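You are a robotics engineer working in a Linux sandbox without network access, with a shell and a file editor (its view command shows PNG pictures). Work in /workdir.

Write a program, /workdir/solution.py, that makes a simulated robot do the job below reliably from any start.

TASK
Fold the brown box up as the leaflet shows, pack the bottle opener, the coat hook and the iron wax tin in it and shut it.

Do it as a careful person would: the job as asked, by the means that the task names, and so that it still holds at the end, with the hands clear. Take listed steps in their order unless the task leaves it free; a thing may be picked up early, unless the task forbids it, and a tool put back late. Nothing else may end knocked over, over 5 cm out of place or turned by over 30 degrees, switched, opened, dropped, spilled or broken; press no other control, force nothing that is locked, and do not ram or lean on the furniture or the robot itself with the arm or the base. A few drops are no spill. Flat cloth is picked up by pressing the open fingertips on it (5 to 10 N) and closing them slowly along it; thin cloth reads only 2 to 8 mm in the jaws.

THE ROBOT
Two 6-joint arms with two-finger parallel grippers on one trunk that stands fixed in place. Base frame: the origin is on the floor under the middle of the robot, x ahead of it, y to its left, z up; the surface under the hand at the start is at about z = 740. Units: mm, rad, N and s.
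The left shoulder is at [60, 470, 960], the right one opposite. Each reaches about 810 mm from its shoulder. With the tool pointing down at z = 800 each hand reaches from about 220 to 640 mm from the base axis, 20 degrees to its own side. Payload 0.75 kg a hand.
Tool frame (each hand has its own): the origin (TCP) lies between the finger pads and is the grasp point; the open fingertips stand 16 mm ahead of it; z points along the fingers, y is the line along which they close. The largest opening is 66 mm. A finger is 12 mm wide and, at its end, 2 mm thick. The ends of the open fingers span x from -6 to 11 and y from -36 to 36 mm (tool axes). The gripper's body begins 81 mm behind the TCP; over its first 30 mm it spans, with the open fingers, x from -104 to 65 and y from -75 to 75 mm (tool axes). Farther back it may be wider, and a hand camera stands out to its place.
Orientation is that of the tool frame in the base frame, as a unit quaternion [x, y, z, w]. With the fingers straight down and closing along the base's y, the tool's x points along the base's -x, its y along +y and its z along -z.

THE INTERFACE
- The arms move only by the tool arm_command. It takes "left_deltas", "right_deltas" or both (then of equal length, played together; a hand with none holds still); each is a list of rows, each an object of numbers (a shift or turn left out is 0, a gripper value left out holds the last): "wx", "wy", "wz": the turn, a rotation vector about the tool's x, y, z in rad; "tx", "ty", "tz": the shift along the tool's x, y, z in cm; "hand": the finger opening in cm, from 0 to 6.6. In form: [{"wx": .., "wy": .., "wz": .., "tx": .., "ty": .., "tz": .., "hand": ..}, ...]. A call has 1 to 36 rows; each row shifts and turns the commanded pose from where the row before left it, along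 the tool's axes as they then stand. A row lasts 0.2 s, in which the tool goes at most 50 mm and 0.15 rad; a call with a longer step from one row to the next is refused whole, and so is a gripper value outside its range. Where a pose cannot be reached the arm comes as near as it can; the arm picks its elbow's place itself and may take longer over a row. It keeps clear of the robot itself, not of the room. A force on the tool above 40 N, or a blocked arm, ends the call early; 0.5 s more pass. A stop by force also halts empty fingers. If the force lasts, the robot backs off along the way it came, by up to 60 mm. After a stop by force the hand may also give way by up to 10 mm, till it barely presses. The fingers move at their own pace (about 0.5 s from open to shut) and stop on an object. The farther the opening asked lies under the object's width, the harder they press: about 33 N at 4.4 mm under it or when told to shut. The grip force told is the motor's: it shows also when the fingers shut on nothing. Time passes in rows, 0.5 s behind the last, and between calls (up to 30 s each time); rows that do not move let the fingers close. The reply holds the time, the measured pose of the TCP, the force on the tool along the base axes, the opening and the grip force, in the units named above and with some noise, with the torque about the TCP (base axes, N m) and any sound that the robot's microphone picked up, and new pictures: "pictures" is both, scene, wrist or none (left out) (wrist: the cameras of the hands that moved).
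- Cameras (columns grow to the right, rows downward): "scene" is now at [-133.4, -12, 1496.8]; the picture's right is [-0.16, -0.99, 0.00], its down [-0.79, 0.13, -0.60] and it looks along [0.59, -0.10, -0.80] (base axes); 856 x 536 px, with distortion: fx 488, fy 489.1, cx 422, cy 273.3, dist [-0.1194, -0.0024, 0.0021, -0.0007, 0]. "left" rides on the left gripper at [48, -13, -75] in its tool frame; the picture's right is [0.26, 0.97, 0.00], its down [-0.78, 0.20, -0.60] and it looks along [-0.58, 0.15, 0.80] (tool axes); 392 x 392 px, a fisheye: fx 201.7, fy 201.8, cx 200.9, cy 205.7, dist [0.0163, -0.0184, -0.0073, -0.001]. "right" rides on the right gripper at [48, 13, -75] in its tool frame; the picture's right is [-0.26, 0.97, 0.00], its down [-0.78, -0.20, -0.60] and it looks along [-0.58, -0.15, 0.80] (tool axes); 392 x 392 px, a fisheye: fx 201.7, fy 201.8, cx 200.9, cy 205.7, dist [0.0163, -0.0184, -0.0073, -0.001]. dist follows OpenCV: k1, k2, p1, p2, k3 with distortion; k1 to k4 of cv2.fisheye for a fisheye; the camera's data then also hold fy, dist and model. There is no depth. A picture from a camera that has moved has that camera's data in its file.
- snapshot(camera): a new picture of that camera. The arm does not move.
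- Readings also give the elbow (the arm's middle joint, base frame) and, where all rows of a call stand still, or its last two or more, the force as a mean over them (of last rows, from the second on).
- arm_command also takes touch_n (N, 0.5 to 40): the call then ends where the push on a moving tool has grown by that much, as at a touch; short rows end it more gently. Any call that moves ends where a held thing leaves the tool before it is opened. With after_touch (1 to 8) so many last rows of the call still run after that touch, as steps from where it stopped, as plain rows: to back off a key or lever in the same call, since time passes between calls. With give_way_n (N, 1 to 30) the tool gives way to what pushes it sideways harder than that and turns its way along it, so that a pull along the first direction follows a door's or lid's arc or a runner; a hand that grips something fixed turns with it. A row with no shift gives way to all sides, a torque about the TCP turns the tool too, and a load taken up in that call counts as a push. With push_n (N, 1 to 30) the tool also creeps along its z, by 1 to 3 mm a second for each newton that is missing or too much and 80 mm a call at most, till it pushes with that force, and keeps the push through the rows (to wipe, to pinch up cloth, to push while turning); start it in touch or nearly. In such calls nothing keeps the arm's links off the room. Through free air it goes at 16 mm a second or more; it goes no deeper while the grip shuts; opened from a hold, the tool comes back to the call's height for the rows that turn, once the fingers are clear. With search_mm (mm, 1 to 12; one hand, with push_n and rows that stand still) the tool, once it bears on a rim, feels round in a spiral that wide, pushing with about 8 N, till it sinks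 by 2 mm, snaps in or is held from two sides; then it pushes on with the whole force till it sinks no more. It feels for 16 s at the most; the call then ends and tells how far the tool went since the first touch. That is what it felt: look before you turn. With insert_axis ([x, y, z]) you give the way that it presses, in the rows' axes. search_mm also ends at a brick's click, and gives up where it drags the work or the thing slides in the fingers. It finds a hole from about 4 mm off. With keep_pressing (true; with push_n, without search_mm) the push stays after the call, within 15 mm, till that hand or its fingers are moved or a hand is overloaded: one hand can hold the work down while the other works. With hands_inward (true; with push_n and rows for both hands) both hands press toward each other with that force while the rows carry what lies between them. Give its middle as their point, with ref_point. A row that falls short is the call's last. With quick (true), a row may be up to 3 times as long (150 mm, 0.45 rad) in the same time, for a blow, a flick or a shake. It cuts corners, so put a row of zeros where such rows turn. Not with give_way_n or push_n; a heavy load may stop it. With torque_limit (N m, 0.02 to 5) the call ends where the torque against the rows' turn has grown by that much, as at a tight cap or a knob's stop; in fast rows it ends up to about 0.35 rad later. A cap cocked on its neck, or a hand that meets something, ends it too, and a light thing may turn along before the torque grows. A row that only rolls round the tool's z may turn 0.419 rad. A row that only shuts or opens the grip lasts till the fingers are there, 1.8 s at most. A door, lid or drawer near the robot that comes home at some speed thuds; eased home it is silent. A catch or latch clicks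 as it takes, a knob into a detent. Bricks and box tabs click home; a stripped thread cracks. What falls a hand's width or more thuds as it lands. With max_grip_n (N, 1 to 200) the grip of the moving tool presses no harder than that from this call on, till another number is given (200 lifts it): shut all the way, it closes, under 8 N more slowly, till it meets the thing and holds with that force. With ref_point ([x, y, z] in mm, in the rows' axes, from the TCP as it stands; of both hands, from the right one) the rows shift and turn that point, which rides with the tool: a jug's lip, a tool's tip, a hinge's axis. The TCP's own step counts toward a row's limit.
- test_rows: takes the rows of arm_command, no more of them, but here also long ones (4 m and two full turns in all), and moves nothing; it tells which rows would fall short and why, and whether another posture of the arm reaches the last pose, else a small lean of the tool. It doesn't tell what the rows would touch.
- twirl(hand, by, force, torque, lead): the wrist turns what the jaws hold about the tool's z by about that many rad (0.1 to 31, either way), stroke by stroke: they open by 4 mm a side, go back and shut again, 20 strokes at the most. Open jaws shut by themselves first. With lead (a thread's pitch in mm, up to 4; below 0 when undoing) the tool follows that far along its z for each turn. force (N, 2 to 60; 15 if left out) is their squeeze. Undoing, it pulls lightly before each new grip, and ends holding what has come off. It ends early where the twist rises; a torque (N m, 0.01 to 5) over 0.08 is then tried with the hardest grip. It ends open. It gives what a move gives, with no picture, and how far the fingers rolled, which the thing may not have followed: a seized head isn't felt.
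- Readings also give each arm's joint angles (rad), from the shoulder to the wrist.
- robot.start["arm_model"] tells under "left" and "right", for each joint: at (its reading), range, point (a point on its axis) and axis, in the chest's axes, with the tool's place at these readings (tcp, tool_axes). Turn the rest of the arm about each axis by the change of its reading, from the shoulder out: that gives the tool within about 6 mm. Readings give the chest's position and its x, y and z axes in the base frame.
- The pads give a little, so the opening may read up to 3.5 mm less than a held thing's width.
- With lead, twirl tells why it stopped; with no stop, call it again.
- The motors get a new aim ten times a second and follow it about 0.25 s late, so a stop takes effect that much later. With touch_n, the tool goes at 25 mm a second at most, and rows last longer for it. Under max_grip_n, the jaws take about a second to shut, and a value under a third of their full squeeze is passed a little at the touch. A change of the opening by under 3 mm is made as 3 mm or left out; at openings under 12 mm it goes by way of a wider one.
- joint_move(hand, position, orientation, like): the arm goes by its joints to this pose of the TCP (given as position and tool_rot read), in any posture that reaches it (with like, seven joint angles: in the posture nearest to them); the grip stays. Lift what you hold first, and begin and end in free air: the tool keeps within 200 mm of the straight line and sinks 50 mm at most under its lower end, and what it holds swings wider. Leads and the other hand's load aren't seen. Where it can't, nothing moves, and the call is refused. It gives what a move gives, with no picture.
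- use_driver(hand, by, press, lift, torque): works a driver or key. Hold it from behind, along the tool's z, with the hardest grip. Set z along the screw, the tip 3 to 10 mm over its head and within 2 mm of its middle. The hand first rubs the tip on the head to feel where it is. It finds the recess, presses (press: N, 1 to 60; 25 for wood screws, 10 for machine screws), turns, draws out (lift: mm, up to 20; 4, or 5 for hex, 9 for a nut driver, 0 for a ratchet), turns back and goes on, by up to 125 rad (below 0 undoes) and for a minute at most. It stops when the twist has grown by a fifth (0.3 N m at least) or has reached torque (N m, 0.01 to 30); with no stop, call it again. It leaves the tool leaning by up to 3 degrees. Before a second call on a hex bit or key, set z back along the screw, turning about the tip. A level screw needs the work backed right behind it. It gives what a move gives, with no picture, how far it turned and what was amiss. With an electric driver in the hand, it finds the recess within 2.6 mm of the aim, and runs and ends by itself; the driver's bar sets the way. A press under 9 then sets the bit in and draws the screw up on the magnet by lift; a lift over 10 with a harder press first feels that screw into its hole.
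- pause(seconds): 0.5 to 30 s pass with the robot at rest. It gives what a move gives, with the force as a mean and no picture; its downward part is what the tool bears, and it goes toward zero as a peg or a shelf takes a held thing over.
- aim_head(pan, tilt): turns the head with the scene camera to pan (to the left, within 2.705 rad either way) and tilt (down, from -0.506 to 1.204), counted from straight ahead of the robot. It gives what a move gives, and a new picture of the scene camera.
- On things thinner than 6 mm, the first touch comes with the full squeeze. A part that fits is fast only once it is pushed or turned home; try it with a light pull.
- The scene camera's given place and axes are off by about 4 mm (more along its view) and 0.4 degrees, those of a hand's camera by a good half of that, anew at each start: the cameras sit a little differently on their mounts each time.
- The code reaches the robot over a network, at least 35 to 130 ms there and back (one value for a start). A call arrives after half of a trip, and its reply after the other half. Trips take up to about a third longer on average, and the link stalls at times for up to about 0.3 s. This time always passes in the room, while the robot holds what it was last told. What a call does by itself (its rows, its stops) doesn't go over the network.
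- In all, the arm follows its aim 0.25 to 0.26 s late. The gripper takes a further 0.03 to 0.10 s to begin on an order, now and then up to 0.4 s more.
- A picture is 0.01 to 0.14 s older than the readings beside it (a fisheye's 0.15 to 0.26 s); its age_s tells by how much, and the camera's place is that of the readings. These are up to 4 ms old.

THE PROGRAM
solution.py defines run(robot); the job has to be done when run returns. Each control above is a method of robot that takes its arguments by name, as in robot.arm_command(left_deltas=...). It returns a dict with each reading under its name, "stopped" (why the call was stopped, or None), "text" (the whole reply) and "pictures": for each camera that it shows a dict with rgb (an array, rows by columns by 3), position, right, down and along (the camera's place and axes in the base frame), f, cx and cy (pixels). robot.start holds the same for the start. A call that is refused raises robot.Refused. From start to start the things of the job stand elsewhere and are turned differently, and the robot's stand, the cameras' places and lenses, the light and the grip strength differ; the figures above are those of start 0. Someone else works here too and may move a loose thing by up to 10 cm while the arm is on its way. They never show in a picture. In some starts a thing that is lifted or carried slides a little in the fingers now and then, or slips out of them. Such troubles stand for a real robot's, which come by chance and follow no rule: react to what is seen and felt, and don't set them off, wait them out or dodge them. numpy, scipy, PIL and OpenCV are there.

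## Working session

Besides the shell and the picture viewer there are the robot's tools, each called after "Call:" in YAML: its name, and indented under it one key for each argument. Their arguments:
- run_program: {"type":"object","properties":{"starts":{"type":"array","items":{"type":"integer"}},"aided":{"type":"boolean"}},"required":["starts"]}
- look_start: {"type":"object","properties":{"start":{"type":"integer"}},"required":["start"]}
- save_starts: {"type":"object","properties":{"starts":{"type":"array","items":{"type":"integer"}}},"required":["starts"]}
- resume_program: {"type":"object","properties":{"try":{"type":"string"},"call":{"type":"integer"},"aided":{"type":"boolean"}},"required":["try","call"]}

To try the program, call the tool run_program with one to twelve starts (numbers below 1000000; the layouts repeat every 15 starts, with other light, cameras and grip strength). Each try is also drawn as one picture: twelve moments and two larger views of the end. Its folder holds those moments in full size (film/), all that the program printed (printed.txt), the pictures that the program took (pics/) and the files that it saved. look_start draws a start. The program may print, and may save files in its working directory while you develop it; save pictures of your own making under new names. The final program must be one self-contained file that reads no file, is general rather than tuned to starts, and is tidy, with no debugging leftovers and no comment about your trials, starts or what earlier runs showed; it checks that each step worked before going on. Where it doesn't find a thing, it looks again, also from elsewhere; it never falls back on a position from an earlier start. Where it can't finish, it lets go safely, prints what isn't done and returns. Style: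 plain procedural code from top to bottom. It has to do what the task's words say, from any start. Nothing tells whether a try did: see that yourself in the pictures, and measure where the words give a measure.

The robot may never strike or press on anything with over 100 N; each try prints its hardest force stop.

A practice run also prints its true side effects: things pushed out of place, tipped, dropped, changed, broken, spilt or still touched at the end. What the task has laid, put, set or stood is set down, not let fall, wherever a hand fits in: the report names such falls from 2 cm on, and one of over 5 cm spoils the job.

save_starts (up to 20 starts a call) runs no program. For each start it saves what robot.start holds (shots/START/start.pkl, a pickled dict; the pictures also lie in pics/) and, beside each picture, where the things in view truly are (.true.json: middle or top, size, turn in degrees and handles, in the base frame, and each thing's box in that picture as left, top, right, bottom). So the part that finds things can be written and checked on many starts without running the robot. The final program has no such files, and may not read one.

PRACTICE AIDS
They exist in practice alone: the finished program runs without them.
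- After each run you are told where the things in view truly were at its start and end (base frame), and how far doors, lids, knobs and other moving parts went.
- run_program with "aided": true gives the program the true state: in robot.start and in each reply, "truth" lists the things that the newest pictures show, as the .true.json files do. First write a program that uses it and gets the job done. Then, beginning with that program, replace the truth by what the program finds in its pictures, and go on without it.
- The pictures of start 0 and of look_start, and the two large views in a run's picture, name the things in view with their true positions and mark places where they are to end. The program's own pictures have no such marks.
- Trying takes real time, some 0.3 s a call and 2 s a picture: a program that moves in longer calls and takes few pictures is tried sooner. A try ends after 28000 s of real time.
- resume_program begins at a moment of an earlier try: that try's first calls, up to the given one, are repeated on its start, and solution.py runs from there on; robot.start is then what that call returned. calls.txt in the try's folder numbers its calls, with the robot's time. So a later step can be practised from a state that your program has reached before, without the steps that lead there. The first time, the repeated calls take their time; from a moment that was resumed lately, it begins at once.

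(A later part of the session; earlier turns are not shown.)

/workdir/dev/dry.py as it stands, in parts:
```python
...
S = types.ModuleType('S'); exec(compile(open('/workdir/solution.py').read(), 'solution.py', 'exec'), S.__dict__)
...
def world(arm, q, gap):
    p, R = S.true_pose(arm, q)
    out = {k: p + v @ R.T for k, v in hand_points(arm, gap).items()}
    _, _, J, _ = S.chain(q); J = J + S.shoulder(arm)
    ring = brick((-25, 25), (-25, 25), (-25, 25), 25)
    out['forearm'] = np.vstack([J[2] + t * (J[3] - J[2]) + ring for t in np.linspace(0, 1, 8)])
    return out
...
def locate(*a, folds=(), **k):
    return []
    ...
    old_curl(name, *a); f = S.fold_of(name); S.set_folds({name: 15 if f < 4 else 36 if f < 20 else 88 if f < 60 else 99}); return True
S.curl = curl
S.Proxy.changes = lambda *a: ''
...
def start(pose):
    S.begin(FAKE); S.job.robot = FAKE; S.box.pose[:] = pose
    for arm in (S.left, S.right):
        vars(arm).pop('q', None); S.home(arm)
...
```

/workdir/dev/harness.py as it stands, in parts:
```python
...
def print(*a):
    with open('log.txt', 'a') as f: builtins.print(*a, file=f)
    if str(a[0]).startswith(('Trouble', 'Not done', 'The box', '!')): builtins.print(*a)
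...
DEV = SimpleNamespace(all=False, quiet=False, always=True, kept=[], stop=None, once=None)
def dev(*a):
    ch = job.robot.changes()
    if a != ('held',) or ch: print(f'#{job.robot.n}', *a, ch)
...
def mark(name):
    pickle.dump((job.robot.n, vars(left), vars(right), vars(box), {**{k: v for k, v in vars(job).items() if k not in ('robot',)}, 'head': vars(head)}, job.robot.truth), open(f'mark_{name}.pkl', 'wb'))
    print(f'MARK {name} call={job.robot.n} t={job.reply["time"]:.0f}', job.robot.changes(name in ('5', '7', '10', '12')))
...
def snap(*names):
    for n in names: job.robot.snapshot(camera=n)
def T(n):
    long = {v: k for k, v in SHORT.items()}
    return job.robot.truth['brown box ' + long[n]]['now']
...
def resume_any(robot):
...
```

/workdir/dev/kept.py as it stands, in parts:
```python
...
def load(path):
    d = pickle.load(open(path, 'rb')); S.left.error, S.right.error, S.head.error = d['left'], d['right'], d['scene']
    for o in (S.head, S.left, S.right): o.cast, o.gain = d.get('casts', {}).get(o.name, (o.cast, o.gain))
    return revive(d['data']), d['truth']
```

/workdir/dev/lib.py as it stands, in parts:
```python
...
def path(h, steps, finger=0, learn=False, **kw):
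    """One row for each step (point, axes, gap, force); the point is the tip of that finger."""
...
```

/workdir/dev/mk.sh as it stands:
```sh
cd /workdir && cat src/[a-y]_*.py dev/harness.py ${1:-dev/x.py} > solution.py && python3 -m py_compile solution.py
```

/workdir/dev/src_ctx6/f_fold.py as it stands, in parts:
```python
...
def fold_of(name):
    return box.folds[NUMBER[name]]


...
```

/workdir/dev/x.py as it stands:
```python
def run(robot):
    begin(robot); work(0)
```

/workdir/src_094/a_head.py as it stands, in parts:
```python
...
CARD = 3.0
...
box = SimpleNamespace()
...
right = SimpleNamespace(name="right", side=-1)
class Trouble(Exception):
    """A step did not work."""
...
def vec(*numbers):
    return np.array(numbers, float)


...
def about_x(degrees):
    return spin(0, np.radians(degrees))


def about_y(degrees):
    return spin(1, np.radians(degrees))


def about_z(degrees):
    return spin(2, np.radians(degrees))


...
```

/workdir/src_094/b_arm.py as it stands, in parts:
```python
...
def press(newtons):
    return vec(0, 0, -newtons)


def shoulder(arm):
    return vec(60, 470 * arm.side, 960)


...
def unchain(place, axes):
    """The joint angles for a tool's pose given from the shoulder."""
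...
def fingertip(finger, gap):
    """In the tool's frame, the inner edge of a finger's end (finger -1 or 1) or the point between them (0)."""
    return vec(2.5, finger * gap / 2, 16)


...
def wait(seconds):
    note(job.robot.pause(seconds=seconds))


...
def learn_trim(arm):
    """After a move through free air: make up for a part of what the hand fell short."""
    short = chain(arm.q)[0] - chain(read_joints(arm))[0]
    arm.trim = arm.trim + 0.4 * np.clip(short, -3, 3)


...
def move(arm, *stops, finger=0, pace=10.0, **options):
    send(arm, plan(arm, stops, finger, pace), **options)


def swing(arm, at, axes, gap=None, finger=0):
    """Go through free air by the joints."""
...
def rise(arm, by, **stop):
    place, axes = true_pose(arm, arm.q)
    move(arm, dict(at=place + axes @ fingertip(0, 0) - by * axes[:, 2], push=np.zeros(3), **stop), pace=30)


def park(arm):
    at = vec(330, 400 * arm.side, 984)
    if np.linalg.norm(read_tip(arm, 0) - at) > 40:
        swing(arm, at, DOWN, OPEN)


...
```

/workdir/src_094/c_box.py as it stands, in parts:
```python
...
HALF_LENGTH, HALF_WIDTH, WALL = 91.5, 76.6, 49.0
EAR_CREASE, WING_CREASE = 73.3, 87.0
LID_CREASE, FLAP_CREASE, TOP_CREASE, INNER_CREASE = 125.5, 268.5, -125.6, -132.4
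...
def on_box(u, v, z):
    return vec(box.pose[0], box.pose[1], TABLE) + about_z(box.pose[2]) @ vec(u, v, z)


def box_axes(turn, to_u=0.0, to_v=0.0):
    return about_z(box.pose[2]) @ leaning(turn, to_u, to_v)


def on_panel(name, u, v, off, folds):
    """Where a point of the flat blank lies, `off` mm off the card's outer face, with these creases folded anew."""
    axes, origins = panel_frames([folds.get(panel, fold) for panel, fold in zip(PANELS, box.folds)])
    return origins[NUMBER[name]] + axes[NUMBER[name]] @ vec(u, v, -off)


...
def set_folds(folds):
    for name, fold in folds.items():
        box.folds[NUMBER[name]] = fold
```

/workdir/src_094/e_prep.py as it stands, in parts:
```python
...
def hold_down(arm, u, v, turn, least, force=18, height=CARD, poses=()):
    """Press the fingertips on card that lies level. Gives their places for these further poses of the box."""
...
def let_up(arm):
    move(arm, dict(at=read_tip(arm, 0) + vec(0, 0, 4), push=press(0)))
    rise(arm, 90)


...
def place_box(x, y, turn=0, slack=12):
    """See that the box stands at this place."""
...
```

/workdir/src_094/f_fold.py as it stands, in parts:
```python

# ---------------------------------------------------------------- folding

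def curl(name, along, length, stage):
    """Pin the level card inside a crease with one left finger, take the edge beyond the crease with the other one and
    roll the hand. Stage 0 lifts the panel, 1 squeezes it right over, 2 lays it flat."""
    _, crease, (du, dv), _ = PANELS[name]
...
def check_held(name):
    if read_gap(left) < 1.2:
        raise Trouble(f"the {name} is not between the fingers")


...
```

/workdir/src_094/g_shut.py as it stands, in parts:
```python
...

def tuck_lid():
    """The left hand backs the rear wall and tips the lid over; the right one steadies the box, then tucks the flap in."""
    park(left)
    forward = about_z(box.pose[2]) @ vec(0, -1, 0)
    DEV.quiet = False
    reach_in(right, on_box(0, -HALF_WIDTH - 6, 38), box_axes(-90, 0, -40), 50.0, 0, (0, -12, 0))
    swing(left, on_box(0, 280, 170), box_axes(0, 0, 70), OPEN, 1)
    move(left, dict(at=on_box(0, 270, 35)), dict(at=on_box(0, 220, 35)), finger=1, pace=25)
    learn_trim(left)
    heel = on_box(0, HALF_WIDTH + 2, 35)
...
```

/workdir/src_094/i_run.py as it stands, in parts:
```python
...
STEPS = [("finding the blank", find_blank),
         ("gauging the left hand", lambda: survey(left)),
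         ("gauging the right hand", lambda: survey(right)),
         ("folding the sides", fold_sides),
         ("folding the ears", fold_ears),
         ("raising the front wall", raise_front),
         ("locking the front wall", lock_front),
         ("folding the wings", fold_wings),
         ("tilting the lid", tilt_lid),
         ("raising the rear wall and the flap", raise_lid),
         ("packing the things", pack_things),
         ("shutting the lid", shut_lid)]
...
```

View /workdir/pics/a.png

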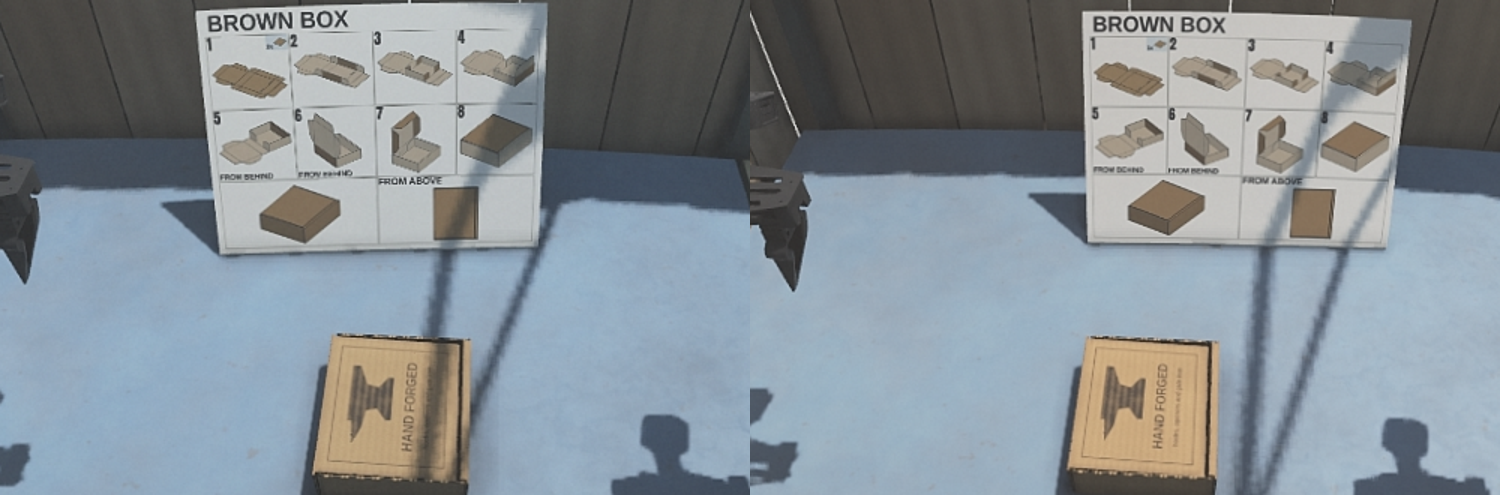

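```bash
cd /workdir; python3 - <<'E'
import json,numpy as np,cv2
for p,pts in (('runs/094_start52/pics/813_scene.json',[(220,253,740),(538,246,740),(196,10,1006),(547,3,1006)]),('runs/094_start50/pics/787_scene.json',[(338,243,740),(637,248,740),(333,11,1006),(661,19,1006)])):
    c=json.load(open(p)); K=np.array([[c['f'],0,c['cx']],[0,c['fy'],c['cy']],[0,0,1]])
    R=np.array([c['right'],c['down'],c['along']]).T
    for x,y,z in pts:
        u=cv2.undistortPoints(np.array([[[150+x/1.5,y/1.5]]],float),K,np.array(c['dist']))[0,0]
        d=R@np.r_[u,1]; print((c['position']+d*(z-c['position'][2])/d[2]).round(), end=' ')
    print()
E
cat > dev/wing_geo.py <<'E'
import sys; sys.path.insert(0,'/workdir/dev')
from dry import *
from itertools import product
def wing_pose(s, fold, t0, lam, r0=32, v0=239, back=45, lid=0):
    name = ('near', 'far')[s > 0] + ' wing'
    at = S.on_panel(name, s * (87 + r0), v0, -1.5, {name: fold, 'back': back, 'lid': lid})
    axes = S.box_axes(0, 0, 90 - back - lid) @ S.about_z(s * fold) @ S.about_y(s * lam) @ S.about_z(t0)
    return at, axes
if __name__ == '__main__':
  for s, t0, pose in product((1, -1), (0, 180), ((365, 90, 0), (345, 40, 0), (365, 40, 15), (385,60,-15))):
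    start(pose); S.set_folds({'near': 90, 'far': 90, 'front': 90, 'top': 82, 'inner': 97, 'back': 45, **{f'{a} {b} ear': 90 for a in ('near', 'far') for b in ('front', 'back')}})
    S.hold_down(S.right, 0, 18, -90, 36, 15)
    O = cKDTree(np.vstack(list(world(S.right, S.right.q, 4).values())))
    print('wing', s, 't0', t0, pose)
    for fold in (0, 40, 80, 120, 156):
        at, axes = wing_pose(s, fold, t0, 30)
        q = S.unchain(at - axes @ S.fingertip(0, 0) - S.shoulder(S.left), axes)
        W = world(S.left, q, 3); P = np.vstack([v for k, v in W.items() if k != 'forearm'])
        span = np.linalg.norm(at - axes[:, 2] * 216 - S.shoulder(S.left))
        j = P[:, 0].argmax()
        print('   ', fold, np.degrees(q).round(), f'span {span:.0f} xmax {P[j].round()} other {O.query(np.vstack(list(W.values())))[0].min():.0f} stand {np.linalg.norm(np.maximum(0, P[:, [0, 2]] - [168, 833]), axis=1).min():.0f}', 'back dir', (-axes[:,2]).round(2))
E
sh dev/mk.sh; python3 dev/wing_geo.py
```

```text
[607. 291. 740.] [ 641. -129.  740.] [ 746.  300. 1006.] [ 779. -114. 1006.] 
[647. 142. 740.] [ 662. -279.  740.] [ 789.  145. 1006.] [ 805. -270. 1006.] 
wing 1 t0 0 (365, 90, 0)
    0 [ -6.  49.  66. -42.  98.  13.] span 536 xmax [664. 319. 927.] other 192 stand 312 back dir [0.5 0.6 0.6]
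    40 [-14.  39.  72. -28.  88.  41.] span 522 xmax [629. 252. 994.] other 174 stand 305 back dir [0.4 0.4 0.8]
    80 [-21.  23.  92. -18.  66.  69.] span 461 xmax [545. 276. 990.] other 158 stand 261 back dir [0.1 0.3 1. ]
    120 [-24.   9. 116. -18.  35. 103.] span 370 xmax [486. 281. 984.] other 153 stand 199 back dir [-0.2  0.3  0.9]
    156 [ -21.    4.  134.  -79.   16. -162.] span 290 xmax [436. 354. 936.] other 158 stand 135 back dir [-0.5  0.5  0.8]
wing 1 t0 0 (345, 40, 0)
    0 [-12.  46.  71. -45.  93.  11.] span 524 xmax [644. 269. 927.] other 192 stand 292 back dir [0.5 0.6 0.6]
    40 [-20.  38.  73. -30.  85.  36.] span 517 xmax [609. 202. 994.] other 174 stand 285 back dir [0.4 0.4 0.8]
    80 [-27.  23.  91. -18.  64.  62.] span 463 xmax [525. 226. 990.] other 158 stand 244 back dir [0.1 0.3 1. ]
    120 [-33.  10. 114. -13.  34.  91.] span 376 xmax [466. 231. 984.] other 153 stand 183 back dir [-0.2  0.3  0.9]
    156 [ -31.    5.  134.  -81.    9. -169.] span 293 xmax [416. 304. 936.] other 158 stand 121 back dir [-0.5  0.5  0.8]
wing 1 t0 0 (365, 40, 15)
    0 [ -8.  33.  96. -51.  78.  14.] span 445 xmax [594. 339. 927.] other 197 stand 250 back dir [0.3 0.7 0.6]
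    40 [-17.  26.  94. -34.  72.  31.] span 454 xmax [578. 264. 994.] other 180 stand 246 back dir [0.3 0.5 0.8]
    80 [-28.  16. 104. -18.  55.  49.] span 418 xmax [491. 267. 990.] other 163 stand 217 back dir [0.  0.3 1. ]
    120 [-37.   5. 122.   1.  30.  61.] span 345 xmax [433. 256. 984.] other 156 stand 158 back dir [-0.3  0.2  0.9]
    156 [-42.   1. 140.  95.   7.  -4.] span 264 xmax [379. 233. 868.] other 163 stand 107 back dir [-0.6  0.3  0.8]
wing 1 t0 0 (385, 60, -15)
    0 [-14.  76.  12. -46. 122.  -1.] span 648 xmax [699. 246. 892.] other 168 stand 335 back dir [0.6 0.5 0.6]
    40 [-20.  70.  12. -28. 118.  35.] span 623 xmax [ 664.  254. 1048.] other 162 stand 349 back dir [0.5 0.3 0.8]
    80 [-24.  42.  59. -16.  82.  75.] span 553 xmax [612. 236. 979.] other 153 stand 324 back dir [0.1 0.2 1. ]
    120 [-25.  24.  93. -21.  47. 116.] span 458 xmax [552. 213. 984.] other 148 stand 265 back dir [-0.2  0.4  0.9]
    156 [ -20.   19.  112.  -60.   30. -171.] span 386 xmax [522. 297. 936.] other 152 stand 193 back dir [-0.3  0.6  0.8]
wing 1 t0 180 (365, 90, 0)
    0 [  -6.   48.   68.  -42.   97. -166.] span 536 xmax [622. 404. 999.] other 192 stand 294 back dir [0.5 0.6 0.6]
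    40 [ -13.   38.   73.  -28.   88. -139.] span 522 xmax [ 600.  352. 1051.] other 174 stand 293 back dir [0.4 0.4 0.8]
    80 [ -20.   23.   92.  -18.   65. -110.] span 461 xmax [545. 281. 989.] other 158 stand 259 back dir [0.1 0.3 1. ]
    120 [-23.   9. 116. -18.  35. -76.] span 370 xmax [489. 285. 983.] other 153 stand 201 back dir [-0.2  0.3  0.9]
    156 [-20.   5. 134. -78.  17.  17.] span 290 xmax [474. 380. 977.] other 158 stand 170 back dir [-0.5  0.5  0.8]
wing 1 t0 180 (345, 40, 0)
    0 [ -12.   45.   72.  -45.   92. -168.] span 524 xmax [602. 384. 969.] other 192 stand 276 back dir [0.5 0.6 0.6]
    40 [ -19.   37.   75.  -30.   84. -143.] span 517 xmax [ 580.  302. 1051.] other 174 stand 276 back dir [0.4 0.4 0.8]
    80 [ -27.   23.   92.  -18.   64. -117.] span 463 xmax [525. 231. 989.] other 158 stand 242 back dir [0.1 0.3 1. ]
    120 [-32.  10. 115. -13.  34. -88.] span 376 xmax [469. 235. 983.] other 153 stand 184 back dir [-0.2  0.3  0.9]
    156 [-31.   5. 133. -80.  10.  11.] span 293 xmax [454. 330. 977.] other 158 stand 153 back dir [-0.5  0.5  0.8]
wing 1 t0 180 (365, 40, 15)
    0 [  -8.   32.   97.  -51.   77. -166.] span 445 xmax [ 534.  400. 1009.] other 197 stand 219 back dir [0.3 0.7 0.6]
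    40 [ -17.   26.   95.  -34.   71. -148.] span 454 xmax [ 524.  354. 1051.] other 180 stand 227 back dir [0.3 0.5 0.8]
    80 [ -27.   15.  105.  -18.   55. -130.] span 418 xmax [489. 271. 989.] other 164 stand 215 back dir [0.  0.3 1. ]
    120 [ -37.    5.  122.    1.   30. -118.] span 345 xmax [434. 260. 983.] other 159 stand 158 back dir [-0.3  0.2  0.9]
    156 [-40.   0. 140.  96.   6. 176.] span 264 xmax [396. 349. 977.] other 164 stand 111 back dir [-0.6  0.3  0.8]
wing 1 t0 180 (385, 60, -15)
    0 [-14.  76.  12. -46. 122. 179.] span 648 xmax [683. 335. 967.] other 170 stand 339 back dir [0.6 0.5 0.6]
    40 [ -20.   70.   12.  -28.  118. -145.] span 623 xmax [ 665.  257. 1048.] other 163 stand 353 back dir [0.5 0.3 0.8]
    80 [ -24.   42.   60.  -16.   82. -104.] span 553 xmax [613. 240. 978.] other 153 stand 323 back dir [0.1 0.2 1. ]
    120 [-24.  24.  93. -21.  47. -63.] span 458 xmax [573. 322. 965.] other 148 stand 268 back dir [-0.2  0.4  0.9]
    156 [-19.  19. 112. -59.  30.   9.] span 386 xmax [566. 312. 977.] other 153 stand 248 back dir [-0.3  0.6  0.8]
wing -1 t0 0 (365, 90, 0)
    0 [ -35.  -15.  172. -154.   30.  104.] span 100 xmax [292. 375. 982.] other 205 stand 25 back dir [-0.5  0.6  0.6]
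    40 [-46. -21. 155.   3.  13. -98.] span 188 xmax [304. 385. 972.] other 189 stand 75 back dir [-0.4  0.4  0.8]
    80 [ -38.  -10.  137.  -14.   40. -110.] span 278 xmax [342. 298. 970.] other 170 stand 110 back dir [-0.1  0.3  1. ]
    120 [ -26.    4.  123.  -26.   61. -126.] span 341 xmax [397. 308. 962.] other 161 stand 128 back dir [0.2 0.3 0.9]
    156 [ -15.   15.  118.  -37.   74. -141.] span 366 xmax [ 444.  383. 1019.] other 165 stand 138 back dir [0.5 0.5 0.8]
wing -1 t0 0 (345, 40, 0)
    0 [-60. -10. 167. 165.  30. 124.] span 124 xmax [272. 325. 982.] other 205 stand 20 back dir [-0.5  0.6  0.6]
    40 [ -61.  -15.  150.   34.   15. -141.] span 214 xmax [284. 335. 972.] other 189 stand 64 back dir [-0.4  0.4  0.8]
    80 [ -49.   -6.  133.  -10.   39. -124.] span 296 xmax [322. 248. 970.] other 170 stand 93 back dir [-0.1  0.3  1. ]
    120 [ -35.    5.  121.  -28.   58. -134.] span 349 xmax [377. 258. 962.] other 161 stand 109 back dir [0.2 0.3 0.9]
    156 [ -24.   15.  118.  -41.   69. -146.] span 364 xmax [ 424.  333. 1019.] other 165 stand 119 back dir [0.5 0.5 0.8]
wing -1 t0 0 (365, 40, 15)
    0 [-89.  -2. 157. 106.  41. 147.] span 178 xmax [221. 296. 982.] other 193 stand 20 back dir [-0.6  0.5  0.6]
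    40 [-77.  -7. 142.  50.  31. 178.] span 252 xmax [236. 202. 988.] other 178 stand 51 back dir [-0.5  0.3  0.8]
    80 [ -60.   -5.  131.    1.   37. -158.] span 305 xmax [294. 192. 981.] other 170 stand 74 back dir [-0.1  0.2  1. ]
    120 [ -42.    1.  127.  -30.   49. -152.] span 326 xmax [340. 258. 962.] other 161 stand 89 back dir [0.2 0.4 0.9]
    156 [ -28.    8.  129.  -51.   57. -154.] span 315 xmax [ 366.  344. 1019.] other 166 stand 95 back dir [0.3 0.6 0.8]
wing -1 t0 0 (385, 60, -15)
    0 [ -11.    1.  153. -103.   41.   84.] span 196 xmax [397. 385. 950.] other 204 stand 81 back dir [-0.3  0.7  0.6]
    40 [-27.  -7. 142. -48.  23. -21.] span 249 xmax [402. 361. 972.] other 188 stand 108 back dir [-0.3  0.5  0.8]
    80 [-30.   3. 122. -18.  48. -86.] span 344 xmax [417. 267. 970.] other 169 stand 160 back dir [-0.   0.3  1. ]
    120 [ -25.   18.  102.  -21.   72. -116.] span 425 xmax [472. 262. 962.] other 158 stand 193 back dir [0.3 0.2 0.9]
    156 [ -18.   31.   91.  -30.   88. -139.] span 467 xmax [ 537.  323. 1019.] other 164 stand 206 back dir [0.6 0.3 0.8]
wing -1 t0 180 (365, 90, 0)
    0 [ -37.  -15.  172. -159.   31.  -74.] span 100 xmax [261. 375. 916.] other 205 stand 21 back dir [-0.5  0.6  0.6]
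    40 [-48. -21. 155.   7.  13.  76.] span 188 xmax [279. 276. 988.] other 189 stand 74 back dir [-0.4  0.4  0.8]
    80 [-39. -10. 136. -13.  40.  68.] span 278 xmax [341. 293. 971.] other 170 stand 110 back dir [-0.1  0.3  1. ]
    120 [-27.   4. 122. -26.  61.  54.] span 341 xmax [ 404.  214. 1032.] other 155 stand 128 back dir [0.2 0.3 0.9]
    156 [-16.  16. 116. -37.  74.  38.] span 366 xmax [481. 289. 956.] other 164 stand 138 back dir [0.5 0.5 0.8]
wing -1 t0 180 (345, 40, 0)
    0 [-62. -10. 168. 162.  31. -55.] span 124 xmax [241. 325. 916.] other 205 stand 18 back dir [-0.5  0.6  0.6]
    40 [-63. -15. 150.  36.  16.  36.] span 214 xmax [259. 226. 988.] other 189 stand 64 back dir [-0.4  0.4  0.8]
    80 [-50.  -6. 132.  -9.  39.  55.] span 296 xmax [321. 243. 971.] other 170 stand 93 back dir [-0.1  0.3  1. ]
    120 [-36.   6. 120. -28.  58.  46.] span 349 xmax [ 384.  164. 1032.] other 155 stand 109 back dir [0.2 0.3 0.9]
    156 [-24.  16. 117. -41.  70.  33.] span 364 xmax [461. 239. 956.] other 164 stand 119 back dir [0.5 0.5 0.8]
wing -1 t0 180 (365, 40, 15)
    0 [-90.  -1. 157. 105.  42. -33.] span 178 xmax [205. 195. 861.] other 193 stand 18 back dir [-0.6  0.5  0.6]
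    40 [-78.  -7. 142.  50.  32.  -3.] span 252 xmax [234. 198. 988.] other 178 stand 51 back dir [-0.5  0.3  0.8]
    80 [-60.  -4. 130.   2.  38.  22.] span 305 xmax [294. 187. 982.] other 170 stand 74 back dir [-0.1  0.2  1. ]
    120 [-42.   2. 126. -30.  49.  28.] span 326 xmax [ 370.  170. 1032.] other 156 stand 89 back dir [0.2 0.4 0.9]
    156 [-28.   9. 128. -51.  57.  26.] span 315 xmax [425. 263. 956.] other 165 stand 95 back dir [0.3 0.6 0.8]
wing -1 t0 180 (385, 60, -15)
    0 [ -12.    1.  154. -104.   41.  -95.] span 196 xmax [359. 362. 916.] other 204 stand 35 back dir [-0.3  0.7  0.6]
    40 [-28.  -8. 143. -47.  23. 158.] span 249 xmax [355. 339. 939.] other 188 stand 106 back dir [-0.3  0.5  0.8]
    80 [-31.   3. 122. -18.  48.  93.] span 344 xmax [415. 262. 971.] other 169 stand 160 back dir [-0.   0.3  1. ]
    120 [-26.  19. 102. -21.  73.  64.] span 425 xmax [473. 257. 963.] other 151 stand 193 back dir [0.3 0.2 0.9]
    156 [-19.  32.  90. -30.  88.  40.] span 467 xmax [548. 223. 956.] other 163 stand 206 back dir [0.6 0.3 0.8]
```

```bash
cd /workdir; cat > dev/wing_search.py <<'E'
import sys; sys.path.insert(0,'/workdir/dev')
from wing_geo import *
start((365,90,0))
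def score(s, t0, pose, top, lam=30, show=False):
    S.box.pose[:] = pose; worst = []
    for back0 in (36, 52):
        way = [(0, back0, 70)] + [(f, back0 + (top - back0) * f / 156, 0) for f in np.linspace(0, 156, 9)] + [(124, (top + 45) / 2, 0), (92, 45, 0), (92, 45, 70)]
        Q = []
        for f, b, out in way:
            at, axes = wing_pose(s, f, t0, lam, back=b)
            at = at - out * axes[:, 2]
            q = np.degrees(S.unchain(at - axes @ S.fingertip(0, 0) - S.shoulder(S.left), axes))
            span = np.linalg.norm(at - axes[:, 2] * 216 - S.shoulder(S.left))
            worst.append(min(q[4] - 7, 123 - q[4], (126 - abs(q[3])) / 2, 171 - abs(q[5]), (span - 150) / 3, (597 - span) / 3))
            Q.append(q)
            if show: print(f'{f:.0f} {b:.0f} {out}', q.round(), round(span))
        worst.append(60 - np.abs(np.diff(Q[1:10], axis=0)).max())
    return min(worst)
if __name__ == '__main__':
    res = {}
    poses = list(product((345, 365, 385, 405, 425), (40, 70, 100), (-20, -10, 0, 10)))
    for s in (1, -1):
        for pose in poses:
            res[s, pose] = max((round(score(s, t0, pose, top)), t0, top) for t0 in (0, 180) for top in (45, 60, 80))
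        print(s, sorted(((res[s, p], p) for p in poses), reverse=True)[:8])
    print(sorted(((min(res[1, p][0], res[-1, p][0]), p, res[1, p], res[-1, p]) for p in poses), reverse=True)[:8])
E
python3 dev/wing_search.py
```

```text
1 [((29, 0, 80), (345, 70, 10)), ((27, 0, 80), (345, 100, 10)), ((25, 0, 80), (365, 100, 10)), ((25, 0, 80), (365, 70, 10)), ((25, 0, 80), (345, 40, 10)), ((21, 0, 60), (365, 40, 10)), ((20, 0, 80), (385, 100, 10)), ((19, 0, 80), (385, 70, 10))]
-1 [((14, 0, 45), (425, 100, -20)), ((12, 0, 45), (405, 100, -20)), ((11, 0, 45), (425, 70, -20)), ((11, 0, 45), (385, 100, -20)), ((9, 0, 45), (405, 70, -20)), ((9, 0, 45), (365, 100, -20)), ((8, 0, 45), (425, 40, -20)), ((8, 0, 45), (345, 100, -20))]
[(-9, (345, 100, -10), (-6, 180, 80), (-9, 0, 45)), (-13, (365, 100, -10), (-13, 180, 80), (-6, 0, 45)), (-15, (365, 70, -10), (-15, 0, 80), (-15, 0, 45)), (-19, (385, 100, -10), (-19, 0, 80), (-5, 0, 45)), (-21, (385, 70, -10), (-21, 0, 80), (-10, 0, 45)), (-21, (345, 40, 10), (25, 0, 80), (-21, 180, 80)), (-23, (425, 40, 10), (6, 0, 60), (-23, 180, 45)), (-23, (365, 40, 10), (21, 0, 60), (-23, 180, 80))]
```

```bash
cd /workdir; cat > dev/wing_search.py <<'E'
import sys; sys.path.insert(0,'/workdir/dev')
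from wing_geo import *
start((365,90,0))
def score(s, t0, pose, top, lam, f0, f1, show=False):
    S.box.pose[:] = pose; worst = []; rest = 0.63 * (f1 - 10)
    for back0 in (36, 52):
        way = [(f0, back0, 70)] + [(f0 + (f1 - f0) * k, back0 + (top - back0) * k, 0) for k in np.linspace(0, 1, 9)] + [((f1 + rest) / 2, (top + 45) / 2, 0), (rest, 45, 0), (rest, 45, 70)]
        Q = []
        for f, b, out in way:
            at, axes = wing_pose(s, f, t0, lam, back=b)
            at = at - out * axes[:, 2]
            q = np.degrees(S.unchain(at - axes @ S.fingertip(0, 0) - S.shoulder(S.left), axes))
            span = np.linalg.norm(at - axes[:, 2] * 216 - S.shoulder(S.left))
            worst.append(min(q[4] - 7, 123 - q[4], (126 - abs(q[3])) / 2, 171 - abs(q[5]), (span - 150) / 3, (597 - span) / 3))
            Q.append(q)
            if show: print(f'{f:.0f} {b:.0f} {out}', q.round(), round(span))
        worst.append(60 - np.abs(np.diff(Q[1:10], axis=0)).max())
    return min(worst)
if __name__ == '__main__':
    for pose in product((355, 375, 395), (50, 90), (0, 7)):
        print(pose, [max((round(score(s, t0, pose, top, *k)), t0, top) for t0 in (0, 180) for top in (45, 60, 80))
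                     for s, k in ((1, (30, 0, 156)), (1, (0, 0, 120)), (1, (30, 69, 156)), (-1, (0, 0, 120)), (-1, (30, 69, 156)))])
E
python3 dev/wing_search.py
```

```text
(355, 50, 0) [(8, 0, 80), (30, 0, 80), (20, 180, 80), (10, 0, 60), (16, 180, 80)]
(355, 50, 7) [(21, 0, 80), (26, 0, 80), (29, 180, 80), (-6, 0, 60), (11, 180, 80)]
(355, 90, 0) [(9, 0, 80), (31, 0, 80), (25, 180, 80), (9, 0, 60), (19, 180, 80)]
(355, 90, 7) [(23, 0, 80), (28, 0, 80), (34, 180, 80), (-6, 0, 80), (14, 180, 80)]
(375, 50, 0) [(1, 0, 80), (31, 0, 60), (15, 180, 80), (17, 0, 60), (17, 180, 80)]
(375, 50, 7) [(16, 0, 60), (27, 0, 80), (24, 180, 80), (0, 0, 60), (12, 180, 80)]
(375, 90, 0) [(3, 0, 80), (32, 0, 80), (19, 180, 80), (15, 0, 60), (21, 180, 80)]
(375, 90, 7) [(17, 0, 80), (29, 0, 80), (29, 180, 80), (0, 0, 60), (14, 180, 80)]
(395, 50, 0) [(-5, 0, 80), (31, 0, 60), (9, 180, 80), (21, 0, 60), (19, 0, 45)]
(395, 50, 7) [(10, 0, 80), (28, 0, 60), (18, 180, 80), (6, 0, 60), (13, 180, 80)]
(395, 90, 0) [(-4, 0, 80), (32, 0, 60), (14, 180, 80), (22, 0, 60), (22, 180, 80)]
(395, 90, 7) [(11, 0, 80), (30, 0, 80), (23, 180, 80), (7, 0, 60), (15, 180, 80)]
```

```bash
cd /workdir; sed -n 1,58p src/g_shut.py; tail -8 src/f_fold.py; cat dev/x1.py | head -20
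```

```text
def fold_wings():
    fold_over("near wing", 212, 39.8, 89, (385, 70))
    fold_over("far wing", 212, 39.8, 89, (367, 48, 5))


def bend_lid(name, grip, stops):
    """With the floor held down, take a panel of the lid where grip(folds of rear wall, lid and flap) says, and lead it
    through stops, each these folds and the seconds they are held for. The last one is where the lid should stay."""
    locate(left, folds=["back"])
    place_box(365, 90)
    park(left)
    hold_down(right, 0, 18, -90, 36, 15)
    folds = fold_of("back"), fold_of("lid"), max(fold_of("flap"), 40 - fold_of("back"))
    begin = grip(*folds)
    swing(left, begin["at"] - 70 * begin["axes"][:, 2], begin["axes"], 56.0)
    move(left, begin, pace=20)
    learn_trim(left)
    DEV.quiet, DEV.all = False, True
    move(left, dict(gap=0.0), max_grip_n=15)
    check_held(name)
    for *goal, seconds in stops:
        move(left, *(grip(*between) for between in np.linspace(folds, goal, 7)[1:]), pace=12)
        wait(seconds)
        dev("held")
        check_held(name)
        folds = goal
    move(left, dict(gap=30.0, push=press(0)))
    rise(left, 70)
    DEV.quiet, DEV.all = True, False
    park(left)
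    let_up(right)
    park(right)
    set_folds(dict(back=folds[0], lid=0, flap=folds[2]))
    locate(folds=["back"])
    if fold_of("back") < folds[0] - 13:
        raise Trouble("the rear wall does not stay up")


def tilt_lid():
    """Lift the lid by a wing till the flap stays clear of the table."""
    def grip(back, lid, _):
        return dict(at=on_panel("near wing", -WING_CREASE - 22, 212, -CARD / 2, dict(back=back, lid=lid)),
                    axes=box_axes(-90, 0, 35 - back - lid), push=vec(0, 0, back / 40))

    bend_lid("near wing", grip, [(48, 4, 0, 3), (24, 0, 0, 0.5)])


def raise_lid():
    """Fold the flap and lift the lid by it till the rear wall stands. The flap's spring is what will keep the lid shut,
    so it is left half folded."""
    def grip(back, lid, flap):
        return dict(at=on_panel("flap", 0, FLAP_CREASE + 18, -CARD / 2, dict(back=back, lid=lid, flap=flap)),
                    axes=box_axes(0, 0, 90 - back - lid - flap) @ about_y(-12), push=vec(0, 0, back / 36))

    bend_lid("flap", grip, [(18, 8, 102, 5), (72, 28, 38, 6), (38, 12, 57, 0.5)])

        if job.clicks < 2:
            DEV.quiet, DEV.all = False, True
            hold_down(left, u, -70.5, 90, 4, 22, WALL + 3.5)
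            wait(2)
            let_up(left)
            DEV.quiet, DEV.all = True, False
    if job.clicks < 2:
        raise Trouble("the front wall's tabs are not home")
def run(robot):
    global send
    resume(robot, '/workdir/runs/087_start2013/mark_3.pkl')
    job.reply = robot.start; job.robot.n = 128
    box.pose[:] = 407.9, 184.5, -0.5; set_folds(dict(near=15.4))
    real, count = send, [0]
    def fake(arm, rows, **k):
        global send
        count[0] += 1
        if count[0] == 8:
            send = real
            for each in (left, right):
                each.q = each.aim = read_joints(each); each.command = told_pose(each, each.q)
            DEV.all = True; DEV.quiet = False
            raise Trouble('stop')
    send = fake
    try: curl('near', 14, 48.5, 0)
    except Trouble as t: print('Trouble', t)
    dev('after'); withdraw(); dev('withdrawn')
    DEV.stop = 'folding the ears'
```

```bash
cd /workdir; python3 - <<'E'
p='src/g_shut.py'; s=open(p).read()
new='''

def lead(name, grip, folds, stops, force):
    """Take a panel in the left hand where grip(*folds) says, and lead it through stops, each such folds and the
    seconds that they are held for. The last one is where it should stay."""
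    begin = grip(*folds)
    swing(left, begin["at"] - 70 * begin["axes"][:, 2], begin["axes"], 56.0)
    move(left, begin, pace=20)
    learn_trim(left)
    DEV.quiet, DEV.all = False, True
    move(left, dict(gap=0.0), max_grip_n=force)
    check_held(name)
    for *goal, seconds in stops:
        move(left, *(grip(*between) for between in np.linspace(folds, goal, 9)[1:]), pace=12)
        wait(seconds)
        dev("held")
        check_held(name)
        folds = goal
    move(left, dict(gap=30.0, push=press(0)))
    rise(left, 70)
    DEV.quiet, DEV.all = True, False


def check_lid_up():
    locate(folds=["back"])
    if fold_of("back") < 27:
        raise Trouble("the rear wall does not stay up")


def raise_back():
    """Tip the tray up by its front wall, so that the table folds the rear wall against it, and set it down again."""
    def grip(tilt):
        turn = about_z(box.pose[2]) @ about_x(-tilt)
        return dict(at=on_box(0, HALF_WIDTH, CARD / 2) + turn @ vec(0, 3.5 - 2 * HALF_WIDTH, 27), axes=box_axes(0, 0, tilt),
                    push=press(tilt / 40))

    locate(left, folds=["back"])
    place_box(*LID_PLACE)
    lead("front wall", grip, [0], [(86, 7), (0, 0.5)], 30)
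    park(left)
    set_folds(dict(back=42))
    check_lid_up()


def steady_tray():
    locate(left, folds=["back"])
    place_box(*LID_PLACE)
    park(left)
    hold_down(right, 0, 18, -90, 36, 18)


def free_tray():
    park(left)
    let_up(right)
    park(right)
    check_lid_up()


def fold_wing(s, furthest, lean, turn, back):
    """Take a wing from the lid's end, turn it in beyond square and let it set. The hand leans away from the crease."""
    name = "far wing" if s > 0 else "near wing"
    rest = 0.63 * (furthest - 10)

    def grip(back, wing):
        return dict(at=on_panel(name, s * (WING_CREASE + 31), 237, -CARD / 2, {"back": back, name: wing}),
                    axes=box_axes(-s * wing, 0, 90 - back) @ about_y(s * lean) @ about_z(turn))

    if fold_of(name) < rest - 5:
        lead(name, grip, (fold_of("back"), fold_of(name)), [(back, furthest, 7), (46, rest, 0.5)], 30)
        set_folds({"back": 42, name: rest})
        locate(left, folds=["back", name])
        dev("truth", T("back"), T("lid"), T("fw"), T("nw"), T("flap"))


def fold_wings():
    steady_tray()
    for s in (1, -1):
        fold_wing(s, 118, 0, 0, 60)
        fold_wing(s, 157, 30, 180, 72)
    free_tray()


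def fold_flap():
    """The flap's spring is what will keep the lid shut, so it is left half folded."""
    def grip(back, lid, flap):
        return dict(at=on_panel("flap", 0, FLAP_CREASE + 18, -CARD / 2, dict(back=back, lid=lid, flap=flap)),
                    axes=box_axes(0, 0, 90 - back - lid - flap) @ about_y(-12), push=vec(0, 0, back / 36))

    steady_tray()
    lead("flap", grip, (fold_of("back"), 0, fold_of("flap")), [(18, 8, 102, 5), (72, 28, 38, 6), (38, 12, 57, 0.5)], 15)
    set_folds(dict(back=38, flap=57))
    free_tray()

'''
s=new+s[s.index('\ndef tuck_lid'):]
open(p,'w').write(s)
p='src/f_fold.py'; s=open(p).read()
s=s.replace('# ---------------------------------------------------------------- folding\n','# ---------------------------------------------------------------- folding\n\nLID_PLACE = 372, 90\n\n')
open(p,'w').write(s)
p='src/i_run.py'; s=open(p).read()
s=s.replace('''         ("folding the wings", fold_wings),
         ("tilting the lid", tilt_lid),
         ("raising the rear wall and the flap", raise_lid),
''','''         ("raising the rear wall", raise_back),
         ("folding the wings", fold_wings),
         ("folding the flap", fold_flap),
''')
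open(p,'w').write(s)
E
cat > dev/x1.py <<'E'
def run(robot):
    first = resume_any(robot)
    for number, (what, step) in list(enumerate(STEPS))[first:10]:
        try: step()
        except Trouble as t:
            print('Trouble', t, [f'{f.name}:{f.lineno}' for f in traceback.extract_tb(t.__traceback__)][1:]); snap('scene', 'left'); return
        mark(str(number + 1))
E
sh dev/mk.sh dev/x1.py; head -12 src/f_fold.py; sed -i 's/^S.curl = curl/S.curl = curl; S.T = lambda n: 0/' dev/dry.py; python3 dev/dry.py | awk '/raising the rear/,/shutting/'
```

```text
# ---------------------------------------------------------------- folding

LID_PLACE = 372, 90


def curl(name, along, length, stage):
    """Pin the level card inside a crease with one left finger, take the edge beyond the crease with the other one and
    roll the hand. Stage 0 lifts the panel, 1 squeezes it right over, 2 lays it flat."""
    _, crease, (du, dv), _ = PANELS[name]
    pin, turn, fold = -(du + dv), -90 * abs(du), fold_of(name)
-- raising the rear wall
-- folding the wings
-- folding the flap
left lead:1050 eye~near wing=0
left lead:1050 eye~near wing=8 rail~other.forearm=16
-- shutting the lid
```

Call:
resume_program:
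  try: "090_start2030"
  call: 428
  aided: true

```text
start 2030: the program ran to its end; ended at 1045 s after 98 calls; force stops 0; side effects: none; picture: runs/095_start2030/film.png
truly, at the start (base frame, mm): brown box middle [367.0, 11.0, 741.0], turned -18.0 degrees; bottle opener middle [563.0, -195.0, 748.0], turned -20.0 degrees; brown box inside top [367.0, 13.0, 743.0], turned -18.0 degrees; coat hook middle [404.0, -214.0, 749.0], turned 166.0 degrees; iron wax tin middle [265.0, -255.0, 749.0], turned 66.0 degrees; brown box back wall middle [399.0, 107.0, 741.0], turned to -0.0 degrees (shut 90.0, open 0.0); brown box left side middle [256.0, 48.0, 741.0], turned to 0.0 degrees (shut 90.0, open 0.0); brown box left back ear middle [288.0, 143.0, 741.0], turned to 0.0 degrees (shut 90.0, open 0.0); brown box right front ear middle [444.0, -123.0, 741.0], turned to -0.0 degrees (shut 90.0, open 0.0); brown box inner wall middle [317.0, -137.0, 741.0], turned to -0.0 degrees (shut 90.0, open 0.0); brown box wall top middle [326.0, -111.0, 741.0], turned to -0.0 degrees (shut 90.0, open 0.0); brown box front wall middle [334.0, -85.0, 741.0], turned to -0.0 degrees (shut 90.0, open 0.0); brown box lid middle [429.0, 198.0, 741.0], turned to 0.0 degrees (shut 90.0, open 0.0); brown box right side middle [477.0, -26.0, 741.0], turned to 0.0 degrees (shut 90.0, open 0.0); brown box right back ear middle [508.0, 70.0, 741.0], turned to 0.0 degrees (shut 90.0, open 0.0); brown box left front ear middle [224.0, -49.0, 741.0], turned to -0.0 degrees (shut 90.0, open 0.0)
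truly, at the end (base frame, mm): brown box middle [370.0, 98.0, 741.0], turned -2.0 degrees; bottle opener middle [563.0, -195.0, 748.0], turned -20.0 degrees; brown box inside top [370.0, 99.0, 743.0], turned -2.0 degrees; coat hook middle [404.0, -214.0, 749.0], turned 166.0 degrees; iron wax tin middle [265.0, -255.0, 749.0], turned 66.0 degrees; brown box lid flap middle [376.0, 312.0, 890.0], turned to 59.0 degrees (shut 90.0, open 0.0); brown box left lid wing middle [288.0, 256.0, 838.0], turned to 90.9 degrees (shut 90.0, open 0.0); brown box lid middle [375.0, 264.0, 822.0], turned to 0.4 degrees (shut 90.0, open 0.0); brown box right lid wing middle [461.0, 251.0, 838.0], turned to 90.0 degrees (shut 90.0, open 0.0); brown box back wall middle [373.0, 193.0, 758.0], turned to 41.9 degrees (shut 90.0, open 0.0); brown box left back ear middle [308.0, 172.0, 767.0], turned to 92.3 degrees (shut 90.0, open 0.0); brown box right back ear middle [437.0, 168.0, 767.0], turned to 92.0 degrees (shut 90.0, open 0.0); brown box left side middle [278.0, 100.0, 766.0], turned to 88.8 degrees (shut 90.0, open 0.0); brown box right side middle [462.0, 95.0, 766.0], turned to 88.8 degrees (shut 90.0, open 0.0); brown box wall top middle [368.0, 24.0, 791.0], turned to 81.0 degrees (shut 90.0, open 0.0); brown box inner wall middle [368.0, 28.0, 767.0], turned to 98.0 degrees (shut 90.0, open 0.0)
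truly, parts that move: brown box back wall turns from 90 (shut) to 0 (open) degrees: -0 at the start, -0.9 to 87 on the way, 41.9 at the end; brown box left side turns from 90 (shut) to 0 (open) degrees: 0 at the start, 0 to 146.1 on the way, 88.8 at the end; brown box left back ear turns from 90 (shut) to 0 (open) degrees: 0 at the start, -23.2 to 158 on the way, 92.3 at the end; brown box right front ear turns from 90 (shut) to 0 (open) degrees: -0 at the start, -19.7 to 147.3 on the way, 89.6 at the end; brown box inner wall turns from 90 (shut) to 0 (open) degrees: -0 at the start, -1.1 to 107.3 on the way, 98 at the end; brown box wall top turns from 90 (shut) to 0 (open) degrees: -0 at the start, -0.2 to 98.4 on the way, 81 at the end; brown box front wall turns from 90 (shut) to 0 (open) degrees: -0 at the start, -2.6 to 90.6 on the way, 89.5 at the end; brown box lid turns from 90 (shut) to 0 (open) degrees: 0 at the start, -2.2 to 7.1 on the way, 0.4 at the end
```

```bash
cd /workdir; cut -c1-200 runs/095_start2030/log.txt
```

```text
#431 seen 452 0.014 0.87 [369.   98.4  -0.3] back:-0.1 
 434l [0 -73 28] e[-0 0 0] F-0 g8.4/23 box=369,102,1/-1/0 inner=99.4
 435l [-0 93 153] e[1 1 2] F9 g9.0/25 box=370,181,76/-1/81 back=80.9 front=90.5 nbe=92.4 fbe=92.1
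#436 held box=370,182,76/-1/81
 437l [0 -73 28] e[2 1 1] F2 g8.7/23 box=371,103,2/-1/1 back=34.8 front=89.6
#438 held box=371,102,2/-1/1
 439l [0 -73 28] e[3 -0 1] F2 g29.6/0 box=371,102,0/-1/0 inner=98.2
 440l [0 -73 98] e[2 1 -1] F-3 g29.6/0 
#443 seen 287 0.009 0.94 [369.   98.6  -1. ] back:34.4 
MARK 8 call=443 t=849 
#446 seen 470 0.009 0.94 [369.3  98.7  -1.2] back:33.6 
 452l [118 210 90] e[2 -1 1] F1 g2.0/28 box=371,101,0/-1/0
 453l [72 133 154] e[-1 2 -1] F-0 g2.0/28 back=55.1 lid=4.7 flap=-9.8 fw=116.7
#454 held back=55.9 lid=3.7 fw=117.4
 455l [99 167 137] e[-0 0 -0] F1 g2.0/28 back=43.9 fw=69.0
 457l [99 167 137] e[0 1 -1] F1 g29.9/0 back=37.6
 458l [99 216 187] e[-1 0 -0] F-3 g29.9/0 flap=-1.4
#461 seen 328 0.008 0.78 [370.5  96.5  -0.5] back:36.8 far wing:68.2 
#461 truth 37.6 3.7 68.6 0.5 -1.4 
 464l [99 188 121] e[-1 -0 -3] F1 g2.0/29 box=371,100,0/-1/0 fw=68.1
 465l [58 115 158] e[4 8 -4] F-3 g2.3/28 back=67.1 lid=2.4 flap=-19.2 fw=151.9
#466 held box=370,100,0/-1/0
 467l [86 166 138] e[-3 -0 -1] F1 g2.0/28 box=371,100,0/0/0 back=47.8 flap=0.5 fw=92.7
 469l [86 166 138] e[1 -1 0] F-0 g29.9/0 back=36.3 fw=90.1
 470l [84 183 206] e[-0 -3 -2] F-2 g29.9/0 
#473 seen 335 0.010 0.78 [371.6  96.2   0.6] back:35.0 far wing:89.8 
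#473 truth 36.3 1.8 90.1 0.5 0.5 
 476l [-118 208 93] e[2 -1 -1] F1 g2.0/28 back=35.5
 477l [-72 133 154] e[-3 0 -2] F-3 g2.0/28 back=61.4 nw=115.7 lid=-1.3 flap=-21.2
#478 held back=62.3 lid=-2.2
 479l [-99 167 137] e[0 -1 -2] F-6 g2.0/28 back=49.3 nw=67.1
 481l [-99 167 137] e[-1 0 -1] F-1 g29.9/0 back=37.1
 482l [-99 216 187] e[1 1 1] F-3 g29.9/0 flap=-9.1
#485 seen 389 0.007 0.76 [369.7  95.5   0.3] back:35.2 near wing:70.6 
#485 truth 37.1 -2.2 90.1 67.6 -9.1 
 488l [-97 191 118] e[0 -0 -0] F-0 g2.0/28 nw=69.3
 489l [-58 115 158] e[-1 1 -1] F-1 g2.0/28 box=371,99,0/0/0 back=70.6 nw=153.4 lid=1.2 flap=-29.1
 491l [-86 166 138] e[5 -0 1] F-2 g2.0/28 box=370,100,0/-2/0 back=46.7 nw=92.3 flap=0.9
 493l [-86 166 138] e[2 1 0] F-1 g29.9/0 back=36.5 nw=91.0
 494l [-84 183 206] e[1 -1 -0] F-2 g29.9/0 
#497 seen 446 0.009 0.71 [368.5  96.   -1.9] back:35.8 near wing:122.2 
#497 truth 36.5 0.8 90.1 91.0 0.9 
#503 seen 295 0.011 0.93 [367.5  94.7  -1.6] back:36.5 box=370,98,0/-2/0 lid=-0.2
MARK 9 call=503 t=990 
#506 seen 497 0.013 0.93 [368.2  94.7  -1.9] back:35.6 
 512l [-0 247 124] e[1 -0 -0] F2 g2.3/14 
 513l [-0 241 93] e[2 1 0] F2 g2.3/14 back=23.7 lid=0.6 flap=102.3
 515l [-0 54 201] e[4 3 4] F0 g2.3/14 back=86.8 lid=7.1 flap=45.5
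 517l [0 202 158] e[2 1 0] F-2 g2.3/14 back=45.9 lid=1.6 flap=59.5
 519l [0 202 158] e[0 1 -0] F-1 g29.9/0 back=42.0 lid=0.4
 520l [-15 182 224] e[-1 0 0] F-2 g29.9/0 
#526 seen 288 0.013 0.92 [367.5  93.8  -1.2] back:43.7 
MARK 10 call=526 t=1045 box=370,98,0/-2/0 back=41.9 front=89.5 inner=98.0 nbe=92.3 nfe=89.6 nw=90.9 near=88.8 flap=59.0 fbe=92.0 ffe=89.6 fw=90.0 far=88.8 top=81.0
```

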